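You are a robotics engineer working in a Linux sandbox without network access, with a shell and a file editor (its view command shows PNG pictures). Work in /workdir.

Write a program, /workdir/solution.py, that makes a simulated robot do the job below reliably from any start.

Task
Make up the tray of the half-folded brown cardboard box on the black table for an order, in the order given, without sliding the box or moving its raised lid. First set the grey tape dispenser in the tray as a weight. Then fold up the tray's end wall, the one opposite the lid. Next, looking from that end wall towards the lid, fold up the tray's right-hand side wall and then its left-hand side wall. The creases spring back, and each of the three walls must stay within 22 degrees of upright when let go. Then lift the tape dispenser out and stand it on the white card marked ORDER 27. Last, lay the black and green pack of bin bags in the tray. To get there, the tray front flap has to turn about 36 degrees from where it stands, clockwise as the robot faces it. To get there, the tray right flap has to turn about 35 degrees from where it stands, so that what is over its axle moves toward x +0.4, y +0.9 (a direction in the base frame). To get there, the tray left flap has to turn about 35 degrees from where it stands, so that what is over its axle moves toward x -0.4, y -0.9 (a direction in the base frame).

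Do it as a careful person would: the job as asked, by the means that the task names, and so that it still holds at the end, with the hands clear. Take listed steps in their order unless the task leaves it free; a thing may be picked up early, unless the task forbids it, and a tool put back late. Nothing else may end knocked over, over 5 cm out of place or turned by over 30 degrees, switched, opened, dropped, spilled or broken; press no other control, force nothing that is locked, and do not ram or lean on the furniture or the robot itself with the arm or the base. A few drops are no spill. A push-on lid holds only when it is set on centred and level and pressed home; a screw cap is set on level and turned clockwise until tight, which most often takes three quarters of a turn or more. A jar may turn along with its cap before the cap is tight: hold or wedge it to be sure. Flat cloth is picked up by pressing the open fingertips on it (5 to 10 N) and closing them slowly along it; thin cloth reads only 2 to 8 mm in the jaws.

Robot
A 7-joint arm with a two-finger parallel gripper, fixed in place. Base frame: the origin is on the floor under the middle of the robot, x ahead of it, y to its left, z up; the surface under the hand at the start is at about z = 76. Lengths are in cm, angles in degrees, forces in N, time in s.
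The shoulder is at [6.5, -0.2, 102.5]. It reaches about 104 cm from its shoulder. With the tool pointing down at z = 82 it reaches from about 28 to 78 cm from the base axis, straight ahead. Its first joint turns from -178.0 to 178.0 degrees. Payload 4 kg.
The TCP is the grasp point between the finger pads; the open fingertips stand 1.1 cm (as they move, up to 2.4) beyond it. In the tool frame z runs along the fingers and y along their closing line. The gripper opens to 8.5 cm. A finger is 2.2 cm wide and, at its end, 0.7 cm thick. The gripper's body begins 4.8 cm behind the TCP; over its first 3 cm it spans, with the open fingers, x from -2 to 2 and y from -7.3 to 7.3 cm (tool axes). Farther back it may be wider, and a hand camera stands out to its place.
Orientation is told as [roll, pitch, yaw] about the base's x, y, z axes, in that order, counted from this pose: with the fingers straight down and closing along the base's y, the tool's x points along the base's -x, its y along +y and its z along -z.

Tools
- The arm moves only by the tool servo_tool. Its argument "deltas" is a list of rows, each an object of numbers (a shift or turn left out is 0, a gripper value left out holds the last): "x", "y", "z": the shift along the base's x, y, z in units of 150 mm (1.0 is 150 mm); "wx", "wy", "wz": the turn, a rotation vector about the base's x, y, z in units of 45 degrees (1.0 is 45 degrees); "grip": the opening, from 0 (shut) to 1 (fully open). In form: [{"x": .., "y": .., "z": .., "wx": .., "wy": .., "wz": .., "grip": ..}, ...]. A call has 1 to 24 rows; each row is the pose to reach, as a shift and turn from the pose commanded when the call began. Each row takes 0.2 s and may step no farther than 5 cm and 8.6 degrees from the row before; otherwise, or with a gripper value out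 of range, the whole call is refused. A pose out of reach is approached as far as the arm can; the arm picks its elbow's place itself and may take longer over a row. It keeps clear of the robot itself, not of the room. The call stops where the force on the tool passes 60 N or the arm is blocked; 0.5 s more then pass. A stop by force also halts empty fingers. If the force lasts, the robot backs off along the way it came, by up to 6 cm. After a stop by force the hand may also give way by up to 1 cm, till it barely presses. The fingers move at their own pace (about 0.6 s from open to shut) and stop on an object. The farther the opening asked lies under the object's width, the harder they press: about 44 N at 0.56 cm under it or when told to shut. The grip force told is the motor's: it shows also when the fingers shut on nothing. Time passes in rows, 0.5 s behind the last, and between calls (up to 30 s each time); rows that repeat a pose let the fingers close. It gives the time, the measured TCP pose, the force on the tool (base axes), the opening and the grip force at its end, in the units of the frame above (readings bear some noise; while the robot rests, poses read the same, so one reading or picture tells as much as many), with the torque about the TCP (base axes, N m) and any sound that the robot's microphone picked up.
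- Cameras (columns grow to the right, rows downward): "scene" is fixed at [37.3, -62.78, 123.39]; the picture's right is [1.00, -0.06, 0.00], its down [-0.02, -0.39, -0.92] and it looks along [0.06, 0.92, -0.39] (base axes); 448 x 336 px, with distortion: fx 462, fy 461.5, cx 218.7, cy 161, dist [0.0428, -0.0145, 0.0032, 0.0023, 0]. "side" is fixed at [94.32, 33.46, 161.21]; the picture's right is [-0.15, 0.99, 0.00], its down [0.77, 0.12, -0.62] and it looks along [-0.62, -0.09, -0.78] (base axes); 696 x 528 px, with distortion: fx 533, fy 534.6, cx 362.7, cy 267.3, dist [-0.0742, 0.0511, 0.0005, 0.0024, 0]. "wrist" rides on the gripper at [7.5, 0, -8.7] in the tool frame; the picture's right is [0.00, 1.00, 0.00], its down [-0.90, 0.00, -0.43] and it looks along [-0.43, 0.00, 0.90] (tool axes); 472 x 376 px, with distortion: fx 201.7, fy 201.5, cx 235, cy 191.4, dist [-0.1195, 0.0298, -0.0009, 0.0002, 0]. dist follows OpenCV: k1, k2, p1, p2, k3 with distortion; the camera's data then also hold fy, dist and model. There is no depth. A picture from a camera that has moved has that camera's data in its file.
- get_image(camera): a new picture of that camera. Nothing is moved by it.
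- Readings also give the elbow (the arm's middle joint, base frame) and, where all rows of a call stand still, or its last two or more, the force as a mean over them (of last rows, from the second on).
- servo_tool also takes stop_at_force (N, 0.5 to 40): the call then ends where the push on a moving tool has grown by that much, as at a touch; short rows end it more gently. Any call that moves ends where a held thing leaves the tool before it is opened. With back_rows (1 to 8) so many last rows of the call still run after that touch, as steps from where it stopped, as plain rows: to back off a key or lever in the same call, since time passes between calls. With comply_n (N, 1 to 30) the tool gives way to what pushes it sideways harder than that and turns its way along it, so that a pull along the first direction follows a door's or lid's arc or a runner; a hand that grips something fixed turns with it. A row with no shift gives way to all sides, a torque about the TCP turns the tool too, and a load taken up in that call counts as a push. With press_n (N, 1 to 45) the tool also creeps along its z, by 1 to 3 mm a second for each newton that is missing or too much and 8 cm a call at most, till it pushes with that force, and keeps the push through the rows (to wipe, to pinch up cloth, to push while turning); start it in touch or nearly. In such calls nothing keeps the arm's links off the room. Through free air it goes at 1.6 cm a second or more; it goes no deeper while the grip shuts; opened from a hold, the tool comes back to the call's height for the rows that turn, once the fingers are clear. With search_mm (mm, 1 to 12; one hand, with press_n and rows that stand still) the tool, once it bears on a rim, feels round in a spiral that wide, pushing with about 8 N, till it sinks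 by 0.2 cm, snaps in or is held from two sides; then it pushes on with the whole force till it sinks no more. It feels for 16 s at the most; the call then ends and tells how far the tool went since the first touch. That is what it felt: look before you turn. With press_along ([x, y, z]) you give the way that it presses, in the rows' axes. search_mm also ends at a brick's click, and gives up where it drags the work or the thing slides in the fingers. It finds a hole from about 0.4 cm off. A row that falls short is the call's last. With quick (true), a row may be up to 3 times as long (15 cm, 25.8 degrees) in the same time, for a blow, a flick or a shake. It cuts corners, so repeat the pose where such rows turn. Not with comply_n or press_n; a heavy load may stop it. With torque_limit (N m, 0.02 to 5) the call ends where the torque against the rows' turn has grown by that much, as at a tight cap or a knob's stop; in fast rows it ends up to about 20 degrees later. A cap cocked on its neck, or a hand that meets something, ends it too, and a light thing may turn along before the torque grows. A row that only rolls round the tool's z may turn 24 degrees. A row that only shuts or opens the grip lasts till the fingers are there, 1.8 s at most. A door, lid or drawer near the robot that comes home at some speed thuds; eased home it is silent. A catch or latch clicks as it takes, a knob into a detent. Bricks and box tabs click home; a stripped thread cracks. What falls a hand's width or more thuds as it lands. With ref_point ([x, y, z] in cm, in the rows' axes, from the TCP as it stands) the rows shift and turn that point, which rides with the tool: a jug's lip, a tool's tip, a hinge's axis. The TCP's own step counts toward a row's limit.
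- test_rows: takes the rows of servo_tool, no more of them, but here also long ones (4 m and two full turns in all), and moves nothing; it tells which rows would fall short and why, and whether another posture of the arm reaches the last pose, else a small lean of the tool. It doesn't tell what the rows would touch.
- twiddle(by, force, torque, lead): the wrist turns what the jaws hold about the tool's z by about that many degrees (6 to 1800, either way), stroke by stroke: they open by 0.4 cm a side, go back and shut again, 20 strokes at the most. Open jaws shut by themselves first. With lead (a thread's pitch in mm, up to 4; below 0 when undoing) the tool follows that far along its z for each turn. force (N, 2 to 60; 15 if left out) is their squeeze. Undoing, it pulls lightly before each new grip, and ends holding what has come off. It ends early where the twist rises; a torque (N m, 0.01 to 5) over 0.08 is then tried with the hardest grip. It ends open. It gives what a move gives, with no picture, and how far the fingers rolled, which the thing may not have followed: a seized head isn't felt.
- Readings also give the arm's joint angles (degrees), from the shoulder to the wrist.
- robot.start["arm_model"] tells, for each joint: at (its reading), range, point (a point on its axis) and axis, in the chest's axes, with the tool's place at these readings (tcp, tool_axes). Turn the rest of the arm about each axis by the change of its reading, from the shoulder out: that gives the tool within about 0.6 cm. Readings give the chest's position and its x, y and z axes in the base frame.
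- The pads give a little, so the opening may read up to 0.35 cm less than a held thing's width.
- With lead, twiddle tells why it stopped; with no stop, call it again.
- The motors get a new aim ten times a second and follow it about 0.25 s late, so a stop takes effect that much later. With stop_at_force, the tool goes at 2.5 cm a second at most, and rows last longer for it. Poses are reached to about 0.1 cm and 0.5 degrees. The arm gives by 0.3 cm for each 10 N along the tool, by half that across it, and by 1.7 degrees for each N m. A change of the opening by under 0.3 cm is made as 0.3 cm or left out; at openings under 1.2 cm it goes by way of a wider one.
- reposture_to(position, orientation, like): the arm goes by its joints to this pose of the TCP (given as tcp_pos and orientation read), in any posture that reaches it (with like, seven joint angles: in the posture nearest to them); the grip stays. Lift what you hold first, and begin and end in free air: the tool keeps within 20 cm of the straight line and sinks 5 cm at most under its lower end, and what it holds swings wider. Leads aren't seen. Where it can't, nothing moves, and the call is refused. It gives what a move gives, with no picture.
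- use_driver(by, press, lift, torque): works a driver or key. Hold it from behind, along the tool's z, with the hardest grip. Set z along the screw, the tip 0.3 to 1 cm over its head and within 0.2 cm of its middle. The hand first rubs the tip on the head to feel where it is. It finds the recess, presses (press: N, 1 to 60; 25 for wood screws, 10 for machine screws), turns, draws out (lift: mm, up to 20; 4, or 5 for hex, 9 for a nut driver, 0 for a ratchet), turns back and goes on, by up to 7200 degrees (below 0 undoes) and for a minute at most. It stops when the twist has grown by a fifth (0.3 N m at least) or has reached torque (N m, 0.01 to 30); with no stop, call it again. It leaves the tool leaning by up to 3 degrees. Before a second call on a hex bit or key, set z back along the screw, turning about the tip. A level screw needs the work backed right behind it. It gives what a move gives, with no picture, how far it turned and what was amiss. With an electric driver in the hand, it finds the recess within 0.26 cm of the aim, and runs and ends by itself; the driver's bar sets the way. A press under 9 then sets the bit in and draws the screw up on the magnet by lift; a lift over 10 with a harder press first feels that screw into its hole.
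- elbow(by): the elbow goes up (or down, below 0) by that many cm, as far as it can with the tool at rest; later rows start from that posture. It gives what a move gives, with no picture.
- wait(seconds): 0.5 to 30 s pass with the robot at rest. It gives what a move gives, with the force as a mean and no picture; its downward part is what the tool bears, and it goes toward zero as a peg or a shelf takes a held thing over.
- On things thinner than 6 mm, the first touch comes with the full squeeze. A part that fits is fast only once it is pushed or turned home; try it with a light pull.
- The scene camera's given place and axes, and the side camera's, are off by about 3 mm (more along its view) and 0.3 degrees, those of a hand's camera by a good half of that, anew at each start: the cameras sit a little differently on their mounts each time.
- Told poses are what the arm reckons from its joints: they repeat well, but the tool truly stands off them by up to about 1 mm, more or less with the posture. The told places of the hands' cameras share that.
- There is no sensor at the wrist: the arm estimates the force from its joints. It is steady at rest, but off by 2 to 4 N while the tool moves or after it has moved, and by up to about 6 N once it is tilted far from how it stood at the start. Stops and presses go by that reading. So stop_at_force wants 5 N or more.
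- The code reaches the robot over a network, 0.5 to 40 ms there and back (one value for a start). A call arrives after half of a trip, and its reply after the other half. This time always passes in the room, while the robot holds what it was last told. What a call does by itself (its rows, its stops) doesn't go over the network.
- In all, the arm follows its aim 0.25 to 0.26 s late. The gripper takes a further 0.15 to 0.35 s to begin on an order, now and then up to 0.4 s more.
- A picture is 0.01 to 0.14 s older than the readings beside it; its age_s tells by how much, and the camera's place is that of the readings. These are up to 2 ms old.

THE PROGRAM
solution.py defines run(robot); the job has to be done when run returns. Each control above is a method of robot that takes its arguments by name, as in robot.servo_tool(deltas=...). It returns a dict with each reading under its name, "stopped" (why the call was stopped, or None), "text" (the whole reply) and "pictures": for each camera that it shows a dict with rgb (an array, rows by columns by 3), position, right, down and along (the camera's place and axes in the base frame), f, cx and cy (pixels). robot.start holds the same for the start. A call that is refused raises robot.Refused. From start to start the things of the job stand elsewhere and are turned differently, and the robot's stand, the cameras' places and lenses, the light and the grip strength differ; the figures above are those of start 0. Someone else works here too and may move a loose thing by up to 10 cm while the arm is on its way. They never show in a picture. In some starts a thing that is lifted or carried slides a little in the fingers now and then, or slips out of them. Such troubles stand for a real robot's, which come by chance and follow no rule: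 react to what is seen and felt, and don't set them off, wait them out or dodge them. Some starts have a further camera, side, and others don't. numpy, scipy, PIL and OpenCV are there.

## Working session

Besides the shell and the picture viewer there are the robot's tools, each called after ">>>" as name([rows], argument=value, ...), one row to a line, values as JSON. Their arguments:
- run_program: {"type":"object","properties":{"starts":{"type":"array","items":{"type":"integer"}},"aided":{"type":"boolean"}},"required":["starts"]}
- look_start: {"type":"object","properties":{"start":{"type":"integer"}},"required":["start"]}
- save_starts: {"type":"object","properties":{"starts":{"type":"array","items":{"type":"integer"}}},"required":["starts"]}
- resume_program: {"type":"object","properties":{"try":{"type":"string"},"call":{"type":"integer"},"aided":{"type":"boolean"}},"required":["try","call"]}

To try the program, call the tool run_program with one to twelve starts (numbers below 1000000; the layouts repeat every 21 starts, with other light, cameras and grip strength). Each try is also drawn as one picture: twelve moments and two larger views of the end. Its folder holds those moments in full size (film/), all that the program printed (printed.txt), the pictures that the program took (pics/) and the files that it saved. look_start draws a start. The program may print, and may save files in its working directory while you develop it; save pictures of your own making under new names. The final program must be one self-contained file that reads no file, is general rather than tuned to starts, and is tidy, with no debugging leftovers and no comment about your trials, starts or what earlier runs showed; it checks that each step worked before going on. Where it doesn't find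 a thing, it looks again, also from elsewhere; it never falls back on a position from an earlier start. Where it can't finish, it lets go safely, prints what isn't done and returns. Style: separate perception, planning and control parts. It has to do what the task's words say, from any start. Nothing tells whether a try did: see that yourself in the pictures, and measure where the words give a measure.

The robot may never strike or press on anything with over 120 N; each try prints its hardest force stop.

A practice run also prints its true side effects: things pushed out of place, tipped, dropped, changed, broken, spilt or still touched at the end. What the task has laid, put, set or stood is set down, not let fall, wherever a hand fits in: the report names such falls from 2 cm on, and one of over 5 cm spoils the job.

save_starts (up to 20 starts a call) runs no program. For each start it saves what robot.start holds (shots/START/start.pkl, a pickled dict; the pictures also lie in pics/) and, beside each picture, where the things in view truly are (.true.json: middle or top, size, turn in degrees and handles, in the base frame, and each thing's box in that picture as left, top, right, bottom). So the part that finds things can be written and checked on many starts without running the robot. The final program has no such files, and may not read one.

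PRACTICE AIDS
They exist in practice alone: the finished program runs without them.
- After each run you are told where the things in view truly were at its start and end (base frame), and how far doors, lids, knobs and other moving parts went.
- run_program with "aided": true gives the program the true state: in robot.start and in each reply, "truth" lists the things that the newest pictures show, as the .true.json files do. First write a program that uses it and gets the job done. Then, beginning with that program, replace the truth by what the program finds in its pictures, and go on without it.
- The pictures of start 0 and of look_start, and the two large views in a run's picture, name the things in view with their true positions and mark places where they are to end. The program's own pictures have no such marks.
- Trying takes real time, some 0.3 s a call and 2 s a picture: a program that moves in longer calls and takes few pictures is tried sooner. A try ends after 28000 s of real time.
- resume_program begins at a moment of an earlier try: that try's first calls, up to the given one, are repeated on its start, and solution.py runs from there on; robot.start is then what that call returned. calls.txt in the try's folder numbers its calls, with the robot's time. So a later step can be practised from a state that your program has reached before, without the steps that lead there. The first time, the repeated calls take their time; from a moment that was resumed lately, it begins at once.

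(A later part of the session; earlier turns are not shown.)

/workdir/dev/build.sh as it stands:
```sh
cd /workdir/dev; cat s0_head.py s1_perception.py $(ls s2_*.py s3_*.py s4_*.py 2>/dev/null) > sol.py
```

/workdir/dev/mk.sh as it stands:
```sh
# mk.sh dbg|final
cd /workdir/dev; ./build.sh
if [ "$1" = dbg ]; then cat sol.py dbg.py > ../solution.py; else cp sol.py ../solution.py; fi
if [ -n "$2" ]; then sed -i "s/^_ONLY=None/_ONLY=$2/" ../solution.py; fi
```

```bash
cd /workdir; for s in 21 22 28 38; do echo == $s; grep -m1 -A7 "INHAND tape" runs/018_start$s/log.txt | cut -c1-120; done; echo; grep -B2 "left the" runs/01[2-9]_*/log.txt runs/02*/log.txt | grep -E "INHAND|left the| mv" | cut -c1-150 | sed 's/log.txt//; s/stopped in//; s/the held thing left the tool; the commanded pose is//'
```

```text
== 21
[ 64.1 #21] INHAND tape d [-0.1  0.   0.5] tilt 0 gap 5.84 at [67.5 -2.3 88.4]
[ 64.1 #21]   mv [67.3, -2.4, 88.0, -134.4, 0.0, 0.0] 1.5  j [4, 50, 14, 62, -12, 70, 54]
[ 68.7 #22]   mv [49.7, -8.0, 88.0, -152.3, 0.0, 0.0] 4.0  j [3, 30, 20, 102, -13, 51, 50]
[ 70.2 #23]   mv [38.4, 4.9, 88.1, -187.4, 0.0, 0.0] 4.0  j [37, 18, 36, 123, -16, 43, 2]
[ 72.5 #24]   mv [44.7, 23.3, 88.2, -204.9, 0.0, 0.0] 4.0  j [55, 33, 36, 100, -23, 55, -34]
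[ 72.5 #25] p08 box 0.62 err -0.1 -0.3 0 h 12 2.0s
[ 79.2 #26] stop stopped in row 21: the force on the tool changed by as much as was ask [44.65, 23.32, 79.26] F [0.4, 1.
[ 79.2 #26]   mv [44.7, 23.3, 78.2, -204.9, 0.0, 0.0] 0.5 6.0 j [51, 41, 30, 105, -29, 42, -30]
== 22
[ 71.7 #20] INHAND tape d [-0.1 -0.   0.5] tilt 1 gap 5.85 at [77.7  1.5 88.3]
[ 71.7 #20]   mv [77.8, 1.4, 88.0, -135.9, 0.0, 8.0] 1.5  j [-1, 62, 0, 34, -6, 78, 47]
[ 75.7 #21]   mv [58.3, -1.8, 88.0, -170.4, -0.0, 8.0] 4.0  j [2, 33, 8, 94, -9, 45, 20]
[ 77.3 #22]   mv [46.9, 10.9, 88.2, -204.9, 0.0, 8.0] 4.0  j [39, 25, 27, 112, -9, 40, -33]
[ 79.0 #23]   mv [54.9, 26.9, 88.2, -204.9, 0.0, 8.0] 4.0  j [46, 40, 25, 83, -12, 55, -46]
[ 79.0 #24] p08 box 0.57 err 0.1 0.1 -0 h 12 1.7s
[ 85.1 #25] stop stopped in row 20: the force on the tool changed by as much as was ask [54.88, 26.93, 79.31] F [2.5, 0.
[ 85.1 #25]   mv [54.9, 26.9, 78.2, -204.9, 0.0, 8.0] 0.5 6.0 j [45, 48, 22, 87, -14, 44, -46]
== 28
[112.5 #41] INHAND tape d [-0.5  0.   0.6] tilt 1 gap 5.8 at [87.8  6.3 88.8]
[112.5 #41]   mv [87.4, 5.8, 88.0, -134.0, 0.0, 30.0] 1.5  j [-5, 70, -6, 24, -19, 67, 55]
[120.1 #42]   mv [69.0, -8.9, 88.2, -152.0, -0.2, 30.2] 4.0  j [-24, 41, -9, 88, -28, 33, 67]
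[122.5 #43]   mv [56.2, 1.5, 88.2, -187.5, -0.1, 30.1] 4.0  j [22, 25, 22, 122, -37, 6, 25]
[124.5 #44]   mv [61.8, 26.7, 88.2, -205.2, 0.0, 30.0] 4.0  j [72, 58, 66, 85, -36, 46, -34]
[124.5 #45] p16 box 0.48 err -0.2 0.1 -0 h 12 1.4s
[130.5 #46] stop stopped in row 20: the force on the tool changed by as much as was ask [61.89, 26.58, 79.25] F [-0.5, -
[130.5 #46]   mv [61.8, 26.7, 78.2, -205.2, 0.0, 30.0] 0.5 6.0 j [69, 63, 59, 89, -43, 36, -31]
== 38
[ 65.7 #21] INHAND tape d [ 0.3 -0.1  0.5] tilt 1 gap 5.79 at [62.1  1.6 88.4]
[ 65.7 #21]   mv [62.4, 1.7, 88.0, -135.0, 0.0, 0.0] 1.5  j [20, 46, 36, 76, -28, 67, 64]
[ 69.4 #22]   mv [45.0, -4.0, 88.0, -152.4, -0.2, 0.3] 4.0  j [26, 28, 45, 112, -26, 50, 60]
[ 71.0 #23]   mv [34.1, 8.6, 88.1, -187.6, -0.1, 0.1] 4.0  j [67, 20, 64, 129, -26, 44, 7]
[ 72.7 #24]   mv [40.6, 26.9, 88.2, -205.2, 0.0, 0.0] 4.0  j [75, 39, 59, 103, -38, 61, -26]
[ 72.7 #25] p08 box 0.56 err 0.3 0.2 -0 h 12 1.7s
[ 79.1 #26] stop stopped in row 21: the force on the tool changed by as much as was ask [40.65, 26.8, 79.34] F [1.9, 0.4
[ 79.1 #26]   mv [40.6, 26.9, 78.2, -205.2, 0.0, 0.0] 0.5 6.0 j [71, 47, 53, 109, -50, 50, -18]

runs/013_start2/-[205.0 #87] INHAND tape d [ 0.2 -1.4 -8.4] tilt 0 gap 0.48 at [43.3 29.2 79.8]
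runs/013_start2/:[205.0 #87] stop  row 6:   [43.68, 30.53, 88.21] F [-0.7, 0.9, -0
runs/014_start16/-[174.7 #75] INHAND tape d [ 0.2  0.  -5.7] tilt 0 gap 1.89 at [55.2 27.1 79.8]
runs/014_start16/:[174.7 #75] stop  row 5:   [55.04, 27.15, 85.51] F [2.2, -1.1, 0
runs/014_start16/-[269.9 #120]   mv [28.1, 58.2, 88.0, 46.6, 0.0] 1.5  j [65, 51, -10, 58, 8, 71, 153]
runs/014_start16/-[270.8 #121] INHAND roll o [-1.   1.7 -9.5] tilt 2 gap 0.0 at [27.7 57.7 78.6]
runs/014_start16/:[270.8 #121] stop  row 1:   [29.53, 57.05, 88.05] F [0.6, -0.4, 
runs/014_start16/-[300.0 #138] INHAND roll o [-0.6  5.8 -9.6] tilt 114 gap 3.81 at [23.5 61.8 78.4]
runs/014_start16/:[300.0 #138] stop  row 6:   [28.19, 58.34, 88.01] F [0.4, -0.2, 
runs/016_start16/-[366.6 #19]   mv [25.2, 60.4, 88.0, -130.7, 0.0, 0.0] 1.5  j [80, 53, 21, 55, -17, 75, -14]
runs/016_start16/-[368.5 #20] INHAND roll o [ 3.  -2.8 -9.6] tilt 50 gap 0.0 at [30.6 55.1 78.5]
runs/016_start16/:[368.5 #20] stop  row 5:   [34.4, 53.41, 88.09] F [-0.2, 0.8, 1.
runs/018_start28/-[231.7 #97] INHAND tape d [ 1.  -0.  -8.4] tilt 1 gap 0.55 at [45.9 37.9 79.7]
runs/018_start28/:[231.7 #97] stop  row 11:  [46.06, 38.87, 88.14] F [0.1, 3.3, 0.
runs/018_start28/-[268.9 #116] INHAND tape d [ 1.4 -0.2 -5.6] tilt 13 gap 0.0 at [44.1 38.4 80.2]
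runs/018_start28/:[268.9 #116] stop  row 5:   [43.99, 39.83, 85.77] F [3.0, 2.5, 0
runs/021_start28/-[515.5 #115] INHAND roll o [-0.2 -0.4 -9.4] tilt 2 gap 2.44 at [40.3 66.2 78.6]
runs/021_start28/:[515.5 #115] stop  row 6:   [40.45, 65.75, 88.01] F [0.8, 1.8, -
```

```bash
cd /workdir; bash dev/mk.sh dbg; grep -n "_ONLY=" solution.py
```

```text
1412:_ONLY=None
```

>>> run_program(starts=[40,41,42,43,44,45,46,47,48,49,50,51], aided=true)

```text
start 40: the program ran to its end; ended at 248 s after 111 calls; force stops 0; side effects: none; picture: runs/022_start40/film.png
truly, at the start (base frame, cm): tape dispenser middle [71.4, -0.7, 79.6], turned 45.0 degrees; half-folded box middle [51.6, 23.3, 76.1], turned -25.0 degrees; tray front flap middle [39.6, 29.0, 78.4], turned to 54.0 degrees (shut 90.0, open 0.0); tray right flap middle [46.0, 12.5, 78.4], turned to 55.0 degrees (shut 90.0, open 0.0); tray left flap middle [56.3, 34.6, 78.4], turned to 55.0 degrees (shut 90.0, open 0.0); order card middle [27.6, 41.7, 76.1], turned 45.0 degrees; roll of bin bags middle [29.8, 62.2, 78.6], turned 45.0 degrees; lid right corner tab middle [62.9, 6.0, 100.7], turned to 85.4 degrees (shut 85.0, open 0.0); lid right flap middle [61.7, 5.1, 88.5], turned to 73.0 degrees (shut 73.0, open 0.0); lid front flap middle [68.3, 15.6, 100.0], turned to 74.0 degrees (shut 74.0, open 0.0); lid right back tab middle [59.7, 5.5, 77.6], turned to 87.7 degrees (shut 88.0, open 0.0); tray right corner tab middle [35.9, 19.0, 79.8], turned to 81.0 degrees (shut 90.0, open 0.0); lid top flap middle [69.3, 15.1, 87.4], turned to 82.0 degrees (shut 82.0, open 0.0); lid left corner tab middle [72.2, 25.8, 100.7], turned to 85.4 degrees (shut 85.0, open 0.0); lid back flap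 middle [65.0, 17.1, 76.1], turned to -0.0 degrees (shut 98.0, open 0.0)
truly, at the end (base frame, cm): tape dispenser middle [27.2, 41.6, 79.8], turned -134.0 degrees; half-folded box middle [51.6, 23.3, 76.1], turned -25.0 degrees; tray front flap middle [40.6, 28.4, 78.8], turned to 79.0 degrees (shut 90.0, open 0.0); tray right flap middle [46.6, 13.7, 78.9], turned to 85.8 degrees (shut 90.0, open 0.0); tray left flap middle [55.6, 33.1, 78.9], turned to 90.9 degrees (shut 90.0, open 0.0); order card middle [27.6, 41.7, 76.1], turned 45.0 degrees; roll of bin bags middle [51.4, 22.9, 78.8], turned -25.0 degrees; lid right corner tab middle [62.9, 6.0, 100.7], turned to 85.4 degrees (shut 85.0, open 0.0); lid front flap middle [68.3, 15.5, 100.0], turned to 74.0 degrees (shut 74.0, open 0.0); lid left corner tab middle [72.1, 25.7, 100.7], turned to 85.4 degrees (shut 85.0, open 0.0); tray right corner tab middle [37.7, 19.2, 79.8], turned to 115.4 degrees (shut 90.0, open 0.0); lid right flap middle [61.7, 5.1, 88.5], turned to 73.0 degrees (shut 73.0, open 0.0); lid top flap middle [69.3, 15.0, 87.4], turned to 82.0 degrees (shut 82.0, open 0.0); tray left corner tab middle [45.6, 36.5, 79.7], turned to 123.2 degrees (shut 90.0, open 0.0); lid left flap middle [72.0, 27.3, 88.5], turned to 73.0 degrees (shut 73.0, open 0.0); lid right back tab middle [59.7, 5.5, 77.6], turned to 87.7 degrees (shut 88.0, open 0.0)
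truly, parts that move: tray front flap turns from 90 (shut) to 0 (open) degrees: 54 at the start, 53.9 to 101.3 on the way, 79 at the end; tray right flap turns from 90 (shut) to 0 (open) degrees: 55 at the start, 54.9 to 103.8 on the way, 85.8 at the end; tray left flap turns from 90 (shut) to 0 (open) degrees: 55 at the start, 54.9 to 108.6 on the way, 90.9 at the end; lid right corner tab turns from 85 (shut) to 0 (open) degrees: 85.4 at the start, 85.4 to 85.4 on the way, 85.4 at the end; lid right flap turns from 73 (shut) to 0 (open) degrees: 73 at the start, 73 to 73 on the way, 73 at the end; lid front flap turns from 74 (shut) to 0 (open) degrees: 74 at the start, 74 to 74 on the way, 74 at the end; lid right back tab turns from 88 (shut) to 0 (open) degrees: 87.7 at the start, 87.7 to 87.7 on the way, 87.7 at the end; tray right corner tab turns from 90 (shut) to 0 (open) degrees: 81 at the start, 81 to 133.5 on the way, 115.4 at the end
Done.

start 41: the program ran to its end; ended at 277 s after 122 calls; force stops 0; side effects: none; picture: runs/022_start41/film.png
truly, at the start (base frame, cm): tape dispenser middle [75.0, 2.9, 79.6], turned 45.0 degrees; half-folded box middle [55.1, 26.9, 76.1], turned -25.0 degrees; tray front flap middle [43.1, 32.5, 78.4], turned to 54.0 degrees (shut 90.0, open 0.0); tray right flap middle [49.5, 16.1, 78.4], turned to 55.0 degrees (shut 90.0, open 0.0); tray left flap middle [59.8, 38.1, 78.4], turned to 55.0 degrees (shut 90.0, open 0.0); order card middle [31.1, 45.3, 76.1], turned 45.0 degrees; roll of bin bags middle [33.3, 65.7, 78.6], turned 45.0 degrees; lid right corner tab middle [66.5, 9.6, 100.7], turned to 85.4 degrees (shut 85.0, open 0.0); lid right flap middle [65.2, 8.7, 88.5], turned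 to 73.0 degrees (shut 73.0, open 0.0); lid front flap middle [71.8, 19.1, 100.0], turned to 74.0 degrees (shut 74.0, open 0.0); lid right back tab middle [63.2, 9.1, 77.6], turned to 87.7 degrees (shut 88.0, open 0.0); lid top flap middle [72.9, 18.6, 87.4], turned to 82.0 degrees (shut 82.0, open 0.0); tray right corner tab middle [39.4, 22.6, 79.8], turned to 81.0 degrees (shut 90.0, open 0.0)
truly, at the end (base frame, cm): tape dispenser middle [30.8, 45.1, 79.8], turned -135.0 degrees; half-folded box middle [55.2, 26.9, 76.1], turned -25.0 degrees; tray front flap middle [44.2, 32.0, 78.8], turned to 79.8 degrees (shut 90.0, open 0.0); tray right flap middle [50.2, 17.4, 78.9], turned to 88.2 degrees (shut 90.0, open 0.0); tray left flap middle [59.2, 36.8, 78.9], turned to 88.4 degrees (shut 90.0, open 0.0); order card middle [31.1, 45.3, 76.1], turned 45.0 degrees; roll of bin bags middle [55.1, 26.7, 78.8], turned -26.0 degrees; lid right corner tab middle [66.5, 9.6, 100.7], turned to 85.4 degrees (shut 85.0, open 0.0); lid front flap middle [71.8, 19.1, 100.0], turned to 74.0 degrees (shut 74.0, open 0.0); tray right corner tab middle [41.3, 22.9, 79.7], turned to 120.4 degrees (shut 90.0, open 0.0); lid right flap middle [65.2, 8.7, 88.5], turned to 73.0 degrees (shut 73.0, open 0.0); lid left corner tab middle [75.7, 29.4, 100.7], turned to 85.4 degrees (shut 85.0, open 0.0); tray left corner tab middle [49.3, 40.1, 79.7], turned to 120.1 degrees (shut 90.0, open 0.0); lid top flap middle [72.9, 18.6, 87.4], turned to 82.0 degrees (shut 82.0, open 0.0); lid left flap middle [75.6, 30.9, 88.5], turned to 73.0 degrees (shut 73.0, open 0.0); lid right back tab middle [63.2, 9.1, 77.6], turned to 87.7 degrees (shut 88.0, open 0.0)
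truly, parts that move: tray front flap turns from 90 (shut) to 0 (open) degrees: 54 at the start, 53.9 to 102.1 on the way, 79.8 at the end; tray right flap turns from 90 (shut) to 0 (open) degrees: 55 at the start, 54.9 to 106 on the way, 88.2 at the end; tray left flap turns from 90 (shut) to 0 (open) degrees: 55 at the start, 54.9 to 106.3 on the way, 88.4 at the end; lid right corner tab turns from 85 (shut) to 0 (open) degrees: 85.4 at the start, 85.4 to 85.4 on the way, 85.4 at the end; lid right flap turns from 73 (shut) to 0 (open) degrees: 73 at the start, 73 to 73 on the way, 73 at the end; lid front flap turns from 74 (shut) to 0 (open) degrees: 74 at the start, 74 to 74 on the way, 74 at the end; lid right back tab turns from 88 (shut) to 0 (open) degrees: 87.7 at the start, 87.7 to 87.7 on the way, 87.7 at the end; lid top flap turns from 82 (shut) to 0 (open) degrees: 82 at the start, 82 to 82 on the way, 82 at the end
Trying again: the tape dispenser is not where it was.
Done.

start 42: the program ran to its end; ended at 272 s after 122 calls; force stops 0; side effects: none; picture: runs/022_start42/film.png
truly, at the start (base frame, cm): tape dispenser middle [64.3, -0.7, 79.6], turned 45.0 degrees; half-folded box middle [44.5, 23.4, 76.1], turned -25.0 degrees; tray front flap middle [32.5, 29.0, 78.4], turned to 54.0 degrees (shut 90.0, open 0.0); tray right flap middle [38.9, 12.5, 78.4], turned to 55.0 degrees (shut 90.0, open 0.0); tray left flap middle [49.2, 34.6, 78.4], turned to 55.0 degrees (shut 90.0, open 0.0); order card middle [20.5, 41.7, 76.1], turned 45.0 degrees; roll of bin bags middle [22.7, 62.2, 78.6], turned 45.0 degrees; tray left corner tab middle [37.8, 38.6, 79.7], turned to 64.0 degrees (shut 90.0, open 0.0); tray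 right corner tab middle [28.8, 19.0, 79.8], turned to 81.0 degrees (shut 90.0, open 0.0); kitchen roll pack middle [59.7, 60.1, 106.0], turned -46.0 degrees; lid left corner tab middle [65.1, 25.8, 100.7], turned to 85.4 degrees (shut 85.0, open 0.0); lid front flap middle [61.2, 15.6, 100.0], turned to 74.0 degrees (shut 74.0, open 0.0); lid right corner tab middle [55.9, 6.1, 100.7], turned to 85.4 degrees (shut 85.0, open 0.0); lid left flap middle [65.0, 27.4, 88.5], turned to 73.0 degrees (shut 73.0, open 0.0); kitchen roll pack middle [60.1, 60.1, 126.0], turned -45.0 degrees
truly, at the end (base frame, cm): tape dispenser middle [20.2, 41.8, 79.8], turned 45.0 degrees; half-folded box middle [44.5, 23.3, 76.1], turned -25.0 degrees; tray front flap middle [33.4, 28.5, 78.8], turned to 76.8 degrees (shut 90.0, open 0.0); tray right flap middle [39.5, 13.7, 78.9], turned to 86.1 degrees (shut 90.0, open 0.0); tray left flap middle [48.5, 33.1, 78.9], turned to 91.3 degrees (shut 90.0, open 0.0); order card middle [20.5, 41.8, 76.1], turned 45.0 degrees; roll of bin bags middle [44.9, 22.9, 78.8], turned -25.0 degrees; lid front flap middle [61.2, 15.6, 100.0], turned to 74.0 degrees (shut 74.0, open 0.0); lid right corner tab middle [55.8, 6.0, 100.7], turned to 85.4 degrees (shut 85.0, open 0.0); lid left corner tab middle [65.0, 25.8, 100.7], turned to 85.4 degrees (shut 85.0, open 0.0); lid right flap middle [54.6, 5.1, 88.5], turned to 73.0 degrees (shut 73.0, open 0.0); lid top flap middle [62.2, 15.1, 87.4], turned to 82.0 degrees (shut 82.0, open 0.0); lid left flap middle [64.9, 27.3, 88.5], turned to 73.0 degrees (shut 73.0, open 0.0); tray right corner tab middle [30.5, 19.2, 79.8], turned to 114.4 degrees (shut 90.0, open 0.0); tray left corner tab middle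 [38.4, 36.6, 79.8], turned to 121.3 degrees (shut 90.0, open 0.0); lid back flap middle [57.9, 17.1, 76.1], turned to -0.0 degrees (shut 98.0, open 0.0)
truly, parts that move: tray front flap turns from 90 (shut) to 0 (open) degrees: 54 at the start, 53.9 to 98.8 on the way, 76.8 at the end; tray right flap turns from 90 (shut) to 0 (open) degrees: 55 at the start, 54.9 to 104 on the way, 86.1 at the end; tray left flap turns from 90 (shut) to 0 (open) degrees: 55 at the start, 54.9 to 107.3 on the way, 91.3 at the end; tray left corner tab turns from 90 (shut) to 0 (open) degrees: 64 at the start, 64 to 133.6 on the way, 121.3 at the end; tray right corner tab turns from 90 (shut) to 0 (open) degrees: 81 at the start, 81 to 132.3 on the way, 114.4 at the end; lid left corner tab turns from 85 (shut) to 0 (open) degrees: 85.4 at the start, 85.4 to 85.4 on the way, 85.4 at the end; lid front flap turns from 74 (shut) to 0 (open) degrees: 74 at the start, 74 to 74 on the way, 74 at the end; lid right corner tab turns from 85 (shut) to 0 (open) degrees: 85.4 at the start, 85.4 to 85.4 on the way, 85.4 at the end
Trying again: the pack of bin bags is not where it was.
Done.

start 43: the program ran to its end; ended at 297 s after 136 calls; force stops 0; side effects: none; picture: runs/022_start43/film.png
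truly, at the start (base frame, cm): tape dispenser middle [75.0, 2.9, 79.6], turned 45.0 degrees; half-folded box middle [55.1, 26.9, 76.1], turned -25.0 degrees; tray front flap middle [43.1, 32.5, 78.4], turned to 54.0 degrees (shut 90.0, open 0.0); tray right flap middle [49.5, 16.1, 78.4], turned to 55.0 degrees (shut 90.0, open 0.0); tray left flap middle [59.8, 38.1, 78.4], turned to 55.0 degrees (shut 90.0, open 0.0); order card middle [31.1, 45.3, 76.1], turned 45.0 degrees; roll of bin bags middle [33.3, 65.7, 78.6], turned 45.0 degrees; box lid middle [5.4, 75.0, 106.5], turned to -0.0 degrees (shut 0.0, open 98.0); takeaway box middle [5.1, 74.7, 104.6], turned -138.0 degrees; box lid middle [5.2, 75.5, 100.1], turned to -0.0 degrees (shut 0.0, open 98.0); takeaway box middle [4.9, 75.2, 98.2], turned -139.0 degrees; tray right corner tab middle [39.4, 22.6, 79.8], turned to 81.0 degrees (shut 90.0, open 0.0); takeaway box middle [3.3, 76.3, 111.1], turned -139.0 degrees; box lid middle [3.5, 76.5, 112.9], turned to -0.0 degrees (shut 0.0, open 98.0); box lid middle [4.5, 76.0, 93.6], turned to -0.0 degrees (shut 0.0, open 98.0); tray left corner tab middle [48.4, 42.1, 79.7], turned to 64.0 degrees (shut 90.0, open 0.0)
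truly, at the end (base frame, cm): tape dispenser middle [31.1, 45.4, 79.8], turned -135.0 degrees; half-folded box middle [55.2, 27.0, 76.1], turned -25.0 degrees; tray front flap middle [44.3, 32.1, 78.9], turned to 81.4 degrees (shut 90.0, open 0.0); tray right flap middle [50.3, 17.6, 78.9], turned to 89.6 degrees (shut 90.0, open 0.0); tray left flap middle [59.3, 36.9, 78.9], turned to 87.3 degrees (shut 90.0, open 0.0); order card middle [31.2, 45.2, 76.1], turned 45.0 degrees; roll of bin bags middle [55.0, 26.8, 78.8], turned -26.0 degrees; lid right corner tab middle [66.5, 9.7, 100.7], turned to 85.4 degrees (shut 85.0, open 0.0); lid front flap middle [71.8, 19.2, 100.0], turned to 74.0 degrees (shut 74.0, open 0.0); tray right corner tab middle [41.4, 23.1, 79.7], turned to 123.7 degrees (shut 90.0, open 0.0); lid right flap middle [65.2, 8.8, 88.5], turned to 73.0 degrees (shut 73.0, open 0.0); lid left corner tab middle [75.7, 29.4, 100.7], turned to 85.4 degrees (shut 85.0, open 0.0); tray left corner tab middle [49.4, 40.2, 79.7], turned to 120.5 degrees (shut 90.0, open 0.0); lid top flap middle [72.9, 18.7, 87.4], turned to 82.0 degrees (shut 82.0, open 0.0); lid left flap middle [75.6, 31.0, 88.5], turned to 73.0 degrees (shut 73.0, open 0.0); lid right back tab middle [63.3, 9.2, 77.6], turned to 87.7 degrees (shut 88.0, open 0.0)
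truly, parts that move: tray front flap turns from 90 (shut) to 0 (open) degrees: 54 at the start, 53.9 to 103.2 on the way, 81.4 at the end; tray right flap turns from 90 (shut) to 0 (open) degrees: 55 at the start, 54.9 to 107.6 on the way, 89.6 at the end; tray left flap turns from 90 (shut) to 0 (open) degrees: 55 at the start, 54.9 to 105.5 on the way, 87.3 at the end; box lid turns from 0 (shut) to 98 (open) degrees: -0 at the start, -0 to -0 on the way, -0 at the end; box lid turns from 0 (shut) to 98 (open) degrees: -0 at the start, -0 to -0 on the way, -0 at the end; tray right corner tab turns from 90 (shut) to 0 (open) degrees: 81 at the start, 81 to 141 on the way, 123.7 at the end; box lid turns from 0 (shut) to 98 (open) degrees: -0 at the start, -0 to -0 on the way, -0 at the end; box lid turns from 0 (shut) to 98 (open) degrees: -0 at the start, -0 to -0 on the way, -0 at the end
Trying again: something is under the load.
Done.

start 44: the program ran to its end; ended at 242 s after 112 calls; force stops 0; side effects: none; picture: runs/022_start44/film.png
truly, at the start (base frame, cm): tape dispenser middle [64.3, 6.4, 79.6], turned 45.0 degrees; half-folded box middle [44.5, 30.4, 76.1], turned -25.0 degrees; tray front flap middle [32.5, 36.0, 78.4], turned to 54.0 degrees (shut 90.0, open 0.0); tray right flap middle [38.9, 19.6, 78.4], turned to 55.0 degrees (shut 90.0, open 0.0); tray left flap middle [49.3, 41.7, 78.4], turned to 55.0 degrees (shut 90.0, open 0.0); order card middle [20.5, 48.8, 76.1], turned 45.0 degrees; roll of bin bags middle [22.7, 69.2, 78.6], turned 45.0 degrees; tray right corner tab middle [28.8, 26.1, 79.8], turned to 81.0 degrees (shut 90.0, open 0.0); tray left corner tab middle [37.9, 45.7, 79.7], turned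 to 64.0 degrees (shut 90.0, open 0.0)
truly, at the end (base frame, cm): tape dispenser middle [20.6, 49.0, 79.8], turned 45.0 degrees; half-folded box middle [44.6, 30.5, 76.1], turned -25.0 degrees; tray front flap middle [33.5, 35.6, 78.8], turned to 78.1 degrees (shut 90.0, open 0.0); tray right flap middle [39.6, 21.1, 78.9], turned to 90.5 degrees (shut 90.0, open 0.0); tray left flap middle [48.7, 40.5, 78.9], turned to 85.8 degrees (shut 90.0, open 0.0); order card middle [20.6, 48.8, 76.1], turned 45.0 degrees; roll of bin bags middle [44.7, 31.0, 78.8], turned -26.0 degrees; lid right corner tab middle [55.9, 13.1, 100.7], turned to 85.4 degrees (shut 85.0, open 0.0); lid front flap middle [61.2, 22.7, 100.0], turned to 74.0 degrees (shut 74.0, open 0.0); lid left corner tab middle [65.1, 32.9, 100.7], turned to 85.4 degrees (shut 85.0, open 0.0); lid right flap middle [54.6, 12.2, 88.5], turned to 73.0 degrees (shut 73.0, open 0.0); tray right corner tab middle [30.6, 26.6, 79.7], turned to 121.8 degrees (shut 90.0, open 0.0); lid top flap middle [62.3, 22.2, 87.4], turned to 82.0 degrees (shut 82.0, open 0.0); lid left flap middle [65.0, 34.4, 88.5], turned to 73.0 degrees (shut 73.0, open 0.0); tray left corner tab middle [38.7, 43.8, 79.8], turned to 114.8 degrees (shut 90.0, open 0.0); lid right back tab middle [52.6, 12.7, 77.6], turned to 87.7 degrees (shut 88.0, open 0.0)
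truly, parts that move: tray front flap turns from 90 (shut) to 0 (open) degrees: 54 at the start, 53.9 to 100.3 on the way, 78.1 at the end; tray right flap turns from 90 (shut) to 0 (open) degrees: 55 at the start, 54.9 to 108.5 on the way, 90.5 at the end; tray left flap turns from 90 (shut) to 0 (open) degrees: 55 at the start, 54.9 to 103.7 on the way, 85.8 at the end; tray right corner tab turns from 90 (shut) to 0 (open) degrees: 81 at the start, 81 to 139.9 on the way, 121.8 at the end; tray left corner tab turns from 90 (shut) to 0 (open) degrees: 64 at the start, 64 to 132.8 on the way, 114.8 at the end; lid right corner tab turns from 85 (shut) to 0 (open) degrees: 85.4 at the start, 85.4 to 85.4 on the way, 85.4 at the end; lid front flap turns from 74 (shut) to 0 (open) degrees: 74 at the start, 74 to 74 on the way, 74 at the end; lid left corner tab turns from 85 (shut) to 0 (open) degrees: 85.4 at the start, 85.4 to 85.4 on the way, 85.4 at the end
Done.

start 45: the program ran to its end; ended at 246 s after 111 calls; force stops 0; side effects: none; picture: runs/022_start45/film.png
truly, at the start (base frame, cm): tape dispenser middle [71.4, -0.7, 79.6], turned 45.0 degrees; half-folded box middle [51.6, 23.4, 76.1], turned -25.0 degrees; tray front flap middle [39.6, 29.0, 78.4], turned to 54.0 degrees (shut 90.0, open 0.0); tray right flap middle [46.0, 12.5, 78.4], turned to 55.0 degrees (shut 90.0, open 0.0); tray left flap middle [56.3, 34.6, 78.4], turned to 55.0 degrees (shut 90.0, open 0.0); order card middle [27.6, 41.7, 76.1], turned 45.0 degrees; roll of bin bags middle [29.7, 62.2, 78.6], turned 45.0 degrees; lid right corner tab middle [62.9, 6.1, 100.7], turned to 85.4 degrees (shut 85.0, open 0.0); lid front flap middle [68.3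, 15.6, 100.0], turned to 74.0 degrees (shut 74.0, open 0.0); lid right flap middle [61.7, 5.1, 88.5], turned to 73.0 degrees (shut 73.0, open 0.0); tray right corner tab middle [35.9, 19.0, 79.8], turned to 81.0 degrees (shut 90.0, open 0.0); lid top flap middle [69.3, 15.1, 87.4], turned to 82.0 degrees (shut 82.0, open 0.0); lid left corner tab middle [72.1, 25.8, 100.7], turned to 85.4 degrees (shut 85.0, open 0.0); lid right back tab middle [59.7, 5.6, 77.6], turned to 87.7 degrees (shut 88.0, open 0.0); lid left flap middle [72.0, 27.4, 88.5], turned to 73.0 degrees (shut 73.0, open 0.0); lid back flap middle [65.0, 17.1, 76.1], turned to -0.0 degrees (shut 98.0, open 0.0)
truly, at the end (base frame, cm): tape dispenser middle [27.6, 41.6, 79.8], turned -135.0 degrees; half-folded box middle [51.6, 23.3, 76.1], turned -25.0 degrees; tray front flap middle [40.7, 28.4, 78.9], turned to 81.9 degrees (shut 90.0, open 0.0); tray right flap middle [46.6, 13.7, 78.9], turned to 86.3 degrees (shut 90.0, open 0.0); tray left flap middle [55.6, 33.1, 78.9], turned to 90.3 degrees (shut 90.0, open 0.0); order card middle [27.6, 41.8, 76.1], turned 45.0 degrees; roll of bin bags middle [51.7, 23.0, 78.8], turned -25.0 degrees; lid right corner tab middle [62.9, 6.0, 100.7], turned to 85.4 degrees (shut 85.0, open 0.0); lid front flap middle [68.2, 15.6, 100.0], turned to 74.0 degrees (shut 74.0, open 0.0); lid left corner tab middle [72.1, 25.8, 100.7], turned to 85.4 degrees (shut 85.0, open 0.0); tray right corner tab middle [37.8, 19.2, 79.7], turned to 119.8 degrees (shut 90.0, open 0.0); lid right flap middle [61.7, 5.1, 88.5], turned to 73.0 degrees (shut 73.0, open 0.0); lid top flap middle [69.3, 15.1, 87.4], turned to 82.0 degrees (shut 82.0, open 0.0); tray left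 corner tab middle [45.7, 36.4, 79.7], turned to 126.2 degrees (shut 90.0, open 0.0); lid left flap middle [72.0, 27.3, 88.5], turned to 73.0 degrees (shut 73.0, open 0.0); lid right back tab middle [59.7, 5.5, 77.6], turned to 87.7 degrees (shut 88.0, open 0.0)
truly, parts that move: tray front flap turns from 90 (shut) to 0 (open) degrees: 54 at the start, 53.9 to 104 on the way, 81.9 at the end; tray right flap turns from 90 (shut) to 0 (open) degrees: 55 at the start, 54.9 to 104.2 on the way, 86.3 at the end; tray left flap turns from 90 (shut) to 0 (open) degrees: 55 at the start, 54.9 to 108.1 on the way, 90.3 at the end; lid right corner tab turns from 85 (shut) to 0 (open) degrees: 85.4 at the start, 85.4 to 85.4 on the way, 85.4 at the end; lid front flap turns from 74 (shut) to 0 (open) degrees: 74 at the start, 74 to 74 on the way, 74 at the end; lid right flap turns from 73 (shut) to 0 (open) degrees: 73 at the start, 73 to 73 on the way, 73 at the end; tray right corner tab turns from 90 (shut) to 0 (open) degrees: 81 at the start, -0.1 to 137.8 on the way, 119.8 at the end; lid top flap turns from 82 (shut) to 0 (open) degrees: 82 at the start, 82 to 82 on the way, 82 at the end
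Done.

start 46: the program ran to its end; ended at 290 s after 126 calls; force stops 0; side effects: none; picture: runs/022_start46/film.png
truly, at the start (base frame, cm): tape dispenser middle [71.4, 6.4, 79.6], turned 45.0 degrees; half-folded box middle [51.6, 30.4, 76.1], turned -25.0 degrees; tray front flap middle [39.6, 36.0, 78.4], turned to 54.0 degrees (shut 90.0, open 0.0); tray right flap middle [46.0, 19.6, 78.4], turned to 55.0 degrees (shut 90.0, open 0.0); tray left flap middle [56.3, 41.7, 78.4], turned to 55.0 degrees (shut 90.0, open 0.0); order card middle [27.6, 48.8, 76.1], turned 45.0 degrees; roll of bin bags middle [29.7, 69.2, 78.6], turned 45.0 degrees; tray right corner tab middle [35.9, 26.1, 79.8], turned to 81.0 degrees (shut 90.0, open 0.0); tray left corner tab middle [44.9, 45.7, 79.7], turned to 64.0 degrees (shut 90.0, open 0.0); lid right corner tab middle [62.9, 13.1, 100.7], turned to 85.4 degrees (shut 85.0, open 0.0); lid front flap middle [68.3, 22.7, 100.0], turned to 74.0 degrees (shut 74.0, open 0.0); lid right flap middle [61.7, 12.2, 88.5], turned to 73.0 degrees (shut 73.0, open 0.0); lid left corner tab middle [72.1, 32.9, 100.7], turned to 85.4 degrees (shut 85.0, open 0.0); lid top flap middle [69.3, 22.2, 87.4], turned to 82.0 degrees (shut 82.0, open 0.0); lid right back tab middle [59.7, 12.6, 77.6], turned to 87.7 degrees (shut 88.0, open 0.0); lid left flap middle [72.0, 34.4, 88.5], turned to 73.0 degrees (shut 73.0, open 0.0)
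truly, at the end (base frame, cm): tape dispenser middle [27.5, 48.7, 79.8], turned -135.0 degrees; half-folded box middle [51.6, 30.4, 76.1], turned -25.0 degrees; tray front flap middle [40.6, 35.5, 78.9], turned to 80.6 degrees (shut 90.0, open 0.0); tray right flap middle [46.6, 20.9, 78.9], turned to 87.8 degrees (shut 90.0, open 0.0); tray left flap middle [55.6, 40.2, 78.9], turned to 89.8 degrees (shut 90.0, open 0.0); order card middle [27.6, 48.9, 76.1], turned 44.0 degrees; roll of bin bags middle [52.0, 30.2, 78.8], turned -26.0 degrees; lid right corner tab middle [62.9, 13.1, 100.7], turned to 85.4 degrees (shut 85.0, open 0.0); lid front flap middle [68.2, 22.6, 100.0], turned to 74.0 degrees (shut 74.0, open 0.0); tray right corner tab middle [37.7, 26.4, 79.7], turned to 120.8 degrees (shut 90.0, open 0.0); lid right flap middle [61.7, 12.2, 88.5], turned to 73.0 degrees (shut 73.0, open 0.0); lid left corner tab middle [72.1, 32.9, 100.7], turned to 85.4 degrees (shut 85.0, open 0.0); lid top flap middle [69.3, 22.1, 87.4], turned to 82.0 degrees (shut 82.0, open 0.0); tray left corner tab middle [45.7, 43.5, 79.7], turned to 122.8 degrees (shut 90.0, open 0.0); lid left flap middle [72.0, 34.4, 88.5], turned to 73.0 degrees (shut 73.0, open 0.0); lid right back tab middle [59.7, 12.6, 77.6], turned to 87.7 degrees (shut 88.0, open 0.0)
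truly, parts that move: tray front flap turns from 90 (shut) to 0 (open) degrees: 54 at the start, 53.9 to 102.6 on the way, 80.6 at the end; tray right flap turns from 90 (shut) to 0 (open) degrees: 55 at the start, 54.9 to 105.7 on the way, 87.8 at the end; tray left flap turns from 90 (shut) to 0 (open) degrees: 55 at the start, 54.9 to 106.9 on the way, 89.8 at the end; tray right corner tab turns from 90 (shut) to 0 (open) degrees: 81 at the start, -0.1 to 138.8 on the way, 120.8 at the end; tray left corner tab turns from 90 (shut) to 0 (open) degrees: 64 at the start, 64 to 138.9 on the way, 122.8 at the end; lid right corner tab turns from 85 (shut) to 0 (open) degrees: 85.4 at the start, 85.4 to 85.4 on the way, 85.4 at the end; lid front flap turns from 74 (shut) to 0 (open) degrees: 74 at the start, 74 to 74 on the way, 74 at the end; lid right flap turns from 73 (shut) to 0 (open) degrees: 73 at the start, 73 to 73 on the way, 73 at the end
Trying again: the tape dispenser is not where it was.
Done.

start 47: the program ran to its end; ended at 163 s after 62 calls; force stops 0; side effects: tape tipped; tape was dropped, not set down; picture: runs/022_start47/film.png
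truly, at the start (base frame, cm): tape dispenser middle [71.4, 6.4, 79.6], turned 45.0 degrees; half-folded box middle [51.6, 30.4, 76.1], turned -25.0 degrees; tray front flap middle [39.6, 36.0, 78.4], turned to 54.0 degrees (shut 90.0, open 0.0); tray right flap middle [46.0, 19.6, 78.4], turned to 55.0 degrees (shut 90.0, open 0.0); tray left flap middle [56.3, 41.7, 78.4], turned to 55.0 degrees (shut 90.0, open 0.0); order card middle [27.6, 48.8, 76.1], turned 45.0 degrees; roll of bin bags middle [29.7, 69.2, 78.6], turned 45.0 degrees; lid right corner tab middle [62.9, 13.1, 100.7], turned to 85.4 degrees (shut 85.0, open 0.0); lid right flap middle [61.7, 12.2, 88.5], turned to 73.0 degrees (shut 73.0, open 0.0); lid front flap middle [68.3, 22.7, 100.0], turned to 74.0 degrees (shut 74.0, open 0.0); lid top flap middle [69.3, 22.2, 87.4], turned to 82.0 degrees (shut 82.0, open 0.0); lid right back tab middle [59.7, 12.6, 77.6], turned to 87.7 degrees (shut 88.0, open 0.0); lid left corner tab middle [72.1, 32.9, 100.7], turned to 85.4 degrees (shut 85.0, open 0.0); tray right corner tab middle [35.9, 26.1, 79.8], turned to 81.0 degrees (shut 90.0, open 0.0); lid back flap middle [65.0, 24.2, 76.1], turned to -0.0 degrees (shut 98.0, open 0.0); lid left flap middle [72.0, 34.4, 88.5], turned to 73.0 degrees (shut 73.0, open 0.0)
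truly, at the end (base frame, cm): tape dispenser middle [61.0, -8.2, 64.6], turned -42.0 degrees; half-folded box middle [51.6, 30.4, 76.1], turned -25.0 degrees; tray front flap middle [39.6, 36.0, 78.4], turned to 54.0 degrees (shut 90.0, open 0.0); tray right flap middle [46.0, 19.6, 78.4], turned to 55.0 degrees (shut 90.0, open 0.0); tray left flap middle [56.3, 41.7, 78.4], turned to 55.0 degrees (shut 90.0, open 0.0); order card middle [27.6, 48.8, 76.1], turned 45.0 degrees; roll of bin bags middle [29.7, 69.2, 78.6], turned 45.0 degrees; tray right corner tab middle [35.9, 26.1, 79.8], turned to 81.0 degrees (shut 90.0, open 0.0); tray left corner tab middle [44.9, 45.7, 79.7], turned to 64.0 degrees (shut 90.0, open 0.0); lid right corner tab middle [62.9, 13.1, 100.7], turned to 85.4 degrees (shut 85.0, open 0.0)
truly, parts that move: tray front flap turns from 90 (shut) to 0 (open) degrees: 54 at the start, 54 to 54 on the way, 54 at the end; tray right flap turns from 90 (shut) to 0 (open) degrees: 55 at the start, 55 to 55 on the way, 55 at the end; tray left flap turns from 90 (shut) to 0 (open) degrees: 55 at the start, 55 to 55 on the way, 55 at the end; lid right corner tab turns from 85 (shut) to 0 (open) degrees: 85.4 at the start, 85.4 to 85.4 on the way, 85.4 at the end; lid right flap turns from 73 (shut) to 0 (open) degrees: 73 at the start, 73 to 73 on the way, 73 at the end; lid front flap turns from 74 (shut) to 0 (open) degrees: 74 at the start, 74 to 74 on the way, 74 at the end; lid top flap turns from 82 (shut) to 0 (open) degrees: 82 at the start, 82 to 82 on the way, 82 at the end; lid right back tab turns from 88 (shut) to 0 (open) degrees: 87.7 at the start, 87.7 to 87.7 on the way, 87.7 at the end
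Trying again: the tape dispenser is not where it was.
Trying again: the thing slipped out of the fingers.
Stopped, because the tape dispenser was not found.
Not done: set the tape dispenser in the tray; fold up the end wall; fold up the right-hand wall; fold up the left-hand wall; see that all three walls stay up; stand the tape dispenser on the order card; lay the pack of bin bags in the tray; see that the pack lies the right way up; see that the walls are still up.

start 48: the program ran to its end; ended at 305 s after 142 calls; force stops 0; side effects: none; picture: runs/022_start48/film.png
truly, at the start (base frame, cm): tape dispenser middle [64.3, -0.7, 79.6], turned 45.0 degrees; half-folded box middle [44.5, 23.3, 76.1], turned -25.0 degrees; tray front flap middle [32.5, 29.0, 78.4], turned to 54.0 degrees (shut 90.0, open 0.0); tray right flap middle [38.9, 12.5, 78.4], turned to 55.0 degrees (shut 90.0, open 0.0); tray left flap middle [49.3, 34.6, 78.4], turned to 55.0 degrees (shut 90.0, open 0.0); order card middle [20.5, 41.7, 76.1], turned 45.0 degrees; roll of bin bags middle [22.7, 62.2, 78.6], turned 45.0 degrees; lid right corner tab middle [55.9, 6.0, 100.7], turned to 85.4 degrees (shut 85.0, open 0.0); lid front flap middle [61.2, 15.6, 100.0], turned to 74.0 degrees (shut 74.0, open 0.0); lid right flap middle [54.6, 5.1, 88.5], turned to 73.0 degrees (shut 73.0, open 0.0); lid top flap middle [62.3, 15.1, 87.4], turned to 82.0 degrees (shut 82.0, open 0.0); lid left corner tab middle [65.1, 25.8, 100.7], turned to 85.4 degrees (shut 85.0, open 0.0); lid right back tab middle [52.6, 5.5, 77.6], turned to 87.7 degrees (shut 88.0, open 0.0); tray right corner tab middle [28.8, 19.0, 79.8], turned to 81.0 degrees (shut 90.0, open 0.0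); lid left flap middle [65.0, 27.3, 88.5], turned to 73.0 degrees (shut 73.0, open 0.0); lid back flap middle [57.9, 17.1, 76.1], turned to -0.0 degrees (shut 98.0, open 0.0)
truly, at the end (base frame, cm): tape dispenser middle [20.4, 41.4, 79.8], turned 46.0 degrees; half-folded box middle [44.5, 23.3, 76.1], turned -25.0 degrees; tray front flap middle [33.5, 28.4, 78.9], turned to 80.3 degrees (shut 90.0, open 0.0); tray right flap middle [39.5, 13.7, 78.9], turned to 85.4 degrees (shut 90.0, open 0.0); tray left flap middle [48.6, 33.1, 78.9], turned to 90.6 degrees (shut 90.0, open 0.0); order card middle [20.5, 41.8, 76.1], turned 45.0 degrees; roll of bin bags middle [44.8, 22.9, 78.8], turned -26.0 degrees; lid front flap middle [61.2, 15.5, 100.0], turned to 74.0 degrees (shut 74.0, open 0.0); lid right corner tab middle [55.8, 6.0, 100.7], turned to 85.4 degrees (shut 85.0, open 0.0); lid left corner tab middle [65.1, 25.7, 100.7], turned to 85.4 degrees (shut 85.0, open 0.0); lid right flap middle [54.6, 5.1, 88.5], turned to 73.0 degrees (shut 73.0, open 0.0); lid top flap middle [62.2, 15.0, 87.4], turned to 82.0 degrees (shut 82.0, open 0.0); lid left flap middle [65.0, 27.3, 88.5], turned to 73.0 degrees (shut 73.0, open 0.0); tray right corner tab middle [30.7, 19.2, 79.7], turned to 116.1 degrees (shut 90.0, open 0.0); tray left corner tab middle [38.6, 36.4, 79.7], turned to 124.3 degrees (shut 90.0, open 0.0); lid right back tab middle [52.6, 5.5, 77.6], turned to 87.7 degrees (shut 88.0, open 0.0)
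truly, parts that move: tray front flap turns from 90 (shut) to 0 (open) degrees: 54 at the start, 53.9 to 102.3 on the way, 80.3 at the end; tray right flap turns from 90 (shut) to 0 (open) degrees: 55 at the start, 54.9 to 103.4 on the way, 85.4 at the end; tray left flap turns from 90 (shut) to 0 (open) degrees: 55 at the start, 54.9 to 108.4 on the way, 90.6 at the end; lid right corner tab turns from 85 (shut) to 0 (open) degrees: 85.4 at the start, 85.4 to 85.4 on the way, 85.4 at the end; lid front flap turns from 74 (shut) to 0 (open) degrees: 74 at the start, 74 to 74 on the way, 74 at the end; lid right flap turns from 73 (shut) to 0 (open) degrees: 73 at the start, 73 to 73 on the way, 73 at the end; lid top flap turns from 82 (shut) to 0 (open) degrees: 82 at the start, 82 to 82 on the way, 82 at the end; lid left corner tab turns from 85 (shut) to 0 (open) degrees: 85.4 at the start, 85.4 to 85.4 on the way, 85.4 at the end
Trying again: the tape dispenser is not where it was.
Trying again: the thing slipped out of the fingers.
Done.

start 49: the program ran to its end; ended at 257 s after 112 calls; force stops 0; side effects: none; picture: runs/022_start49/film.png
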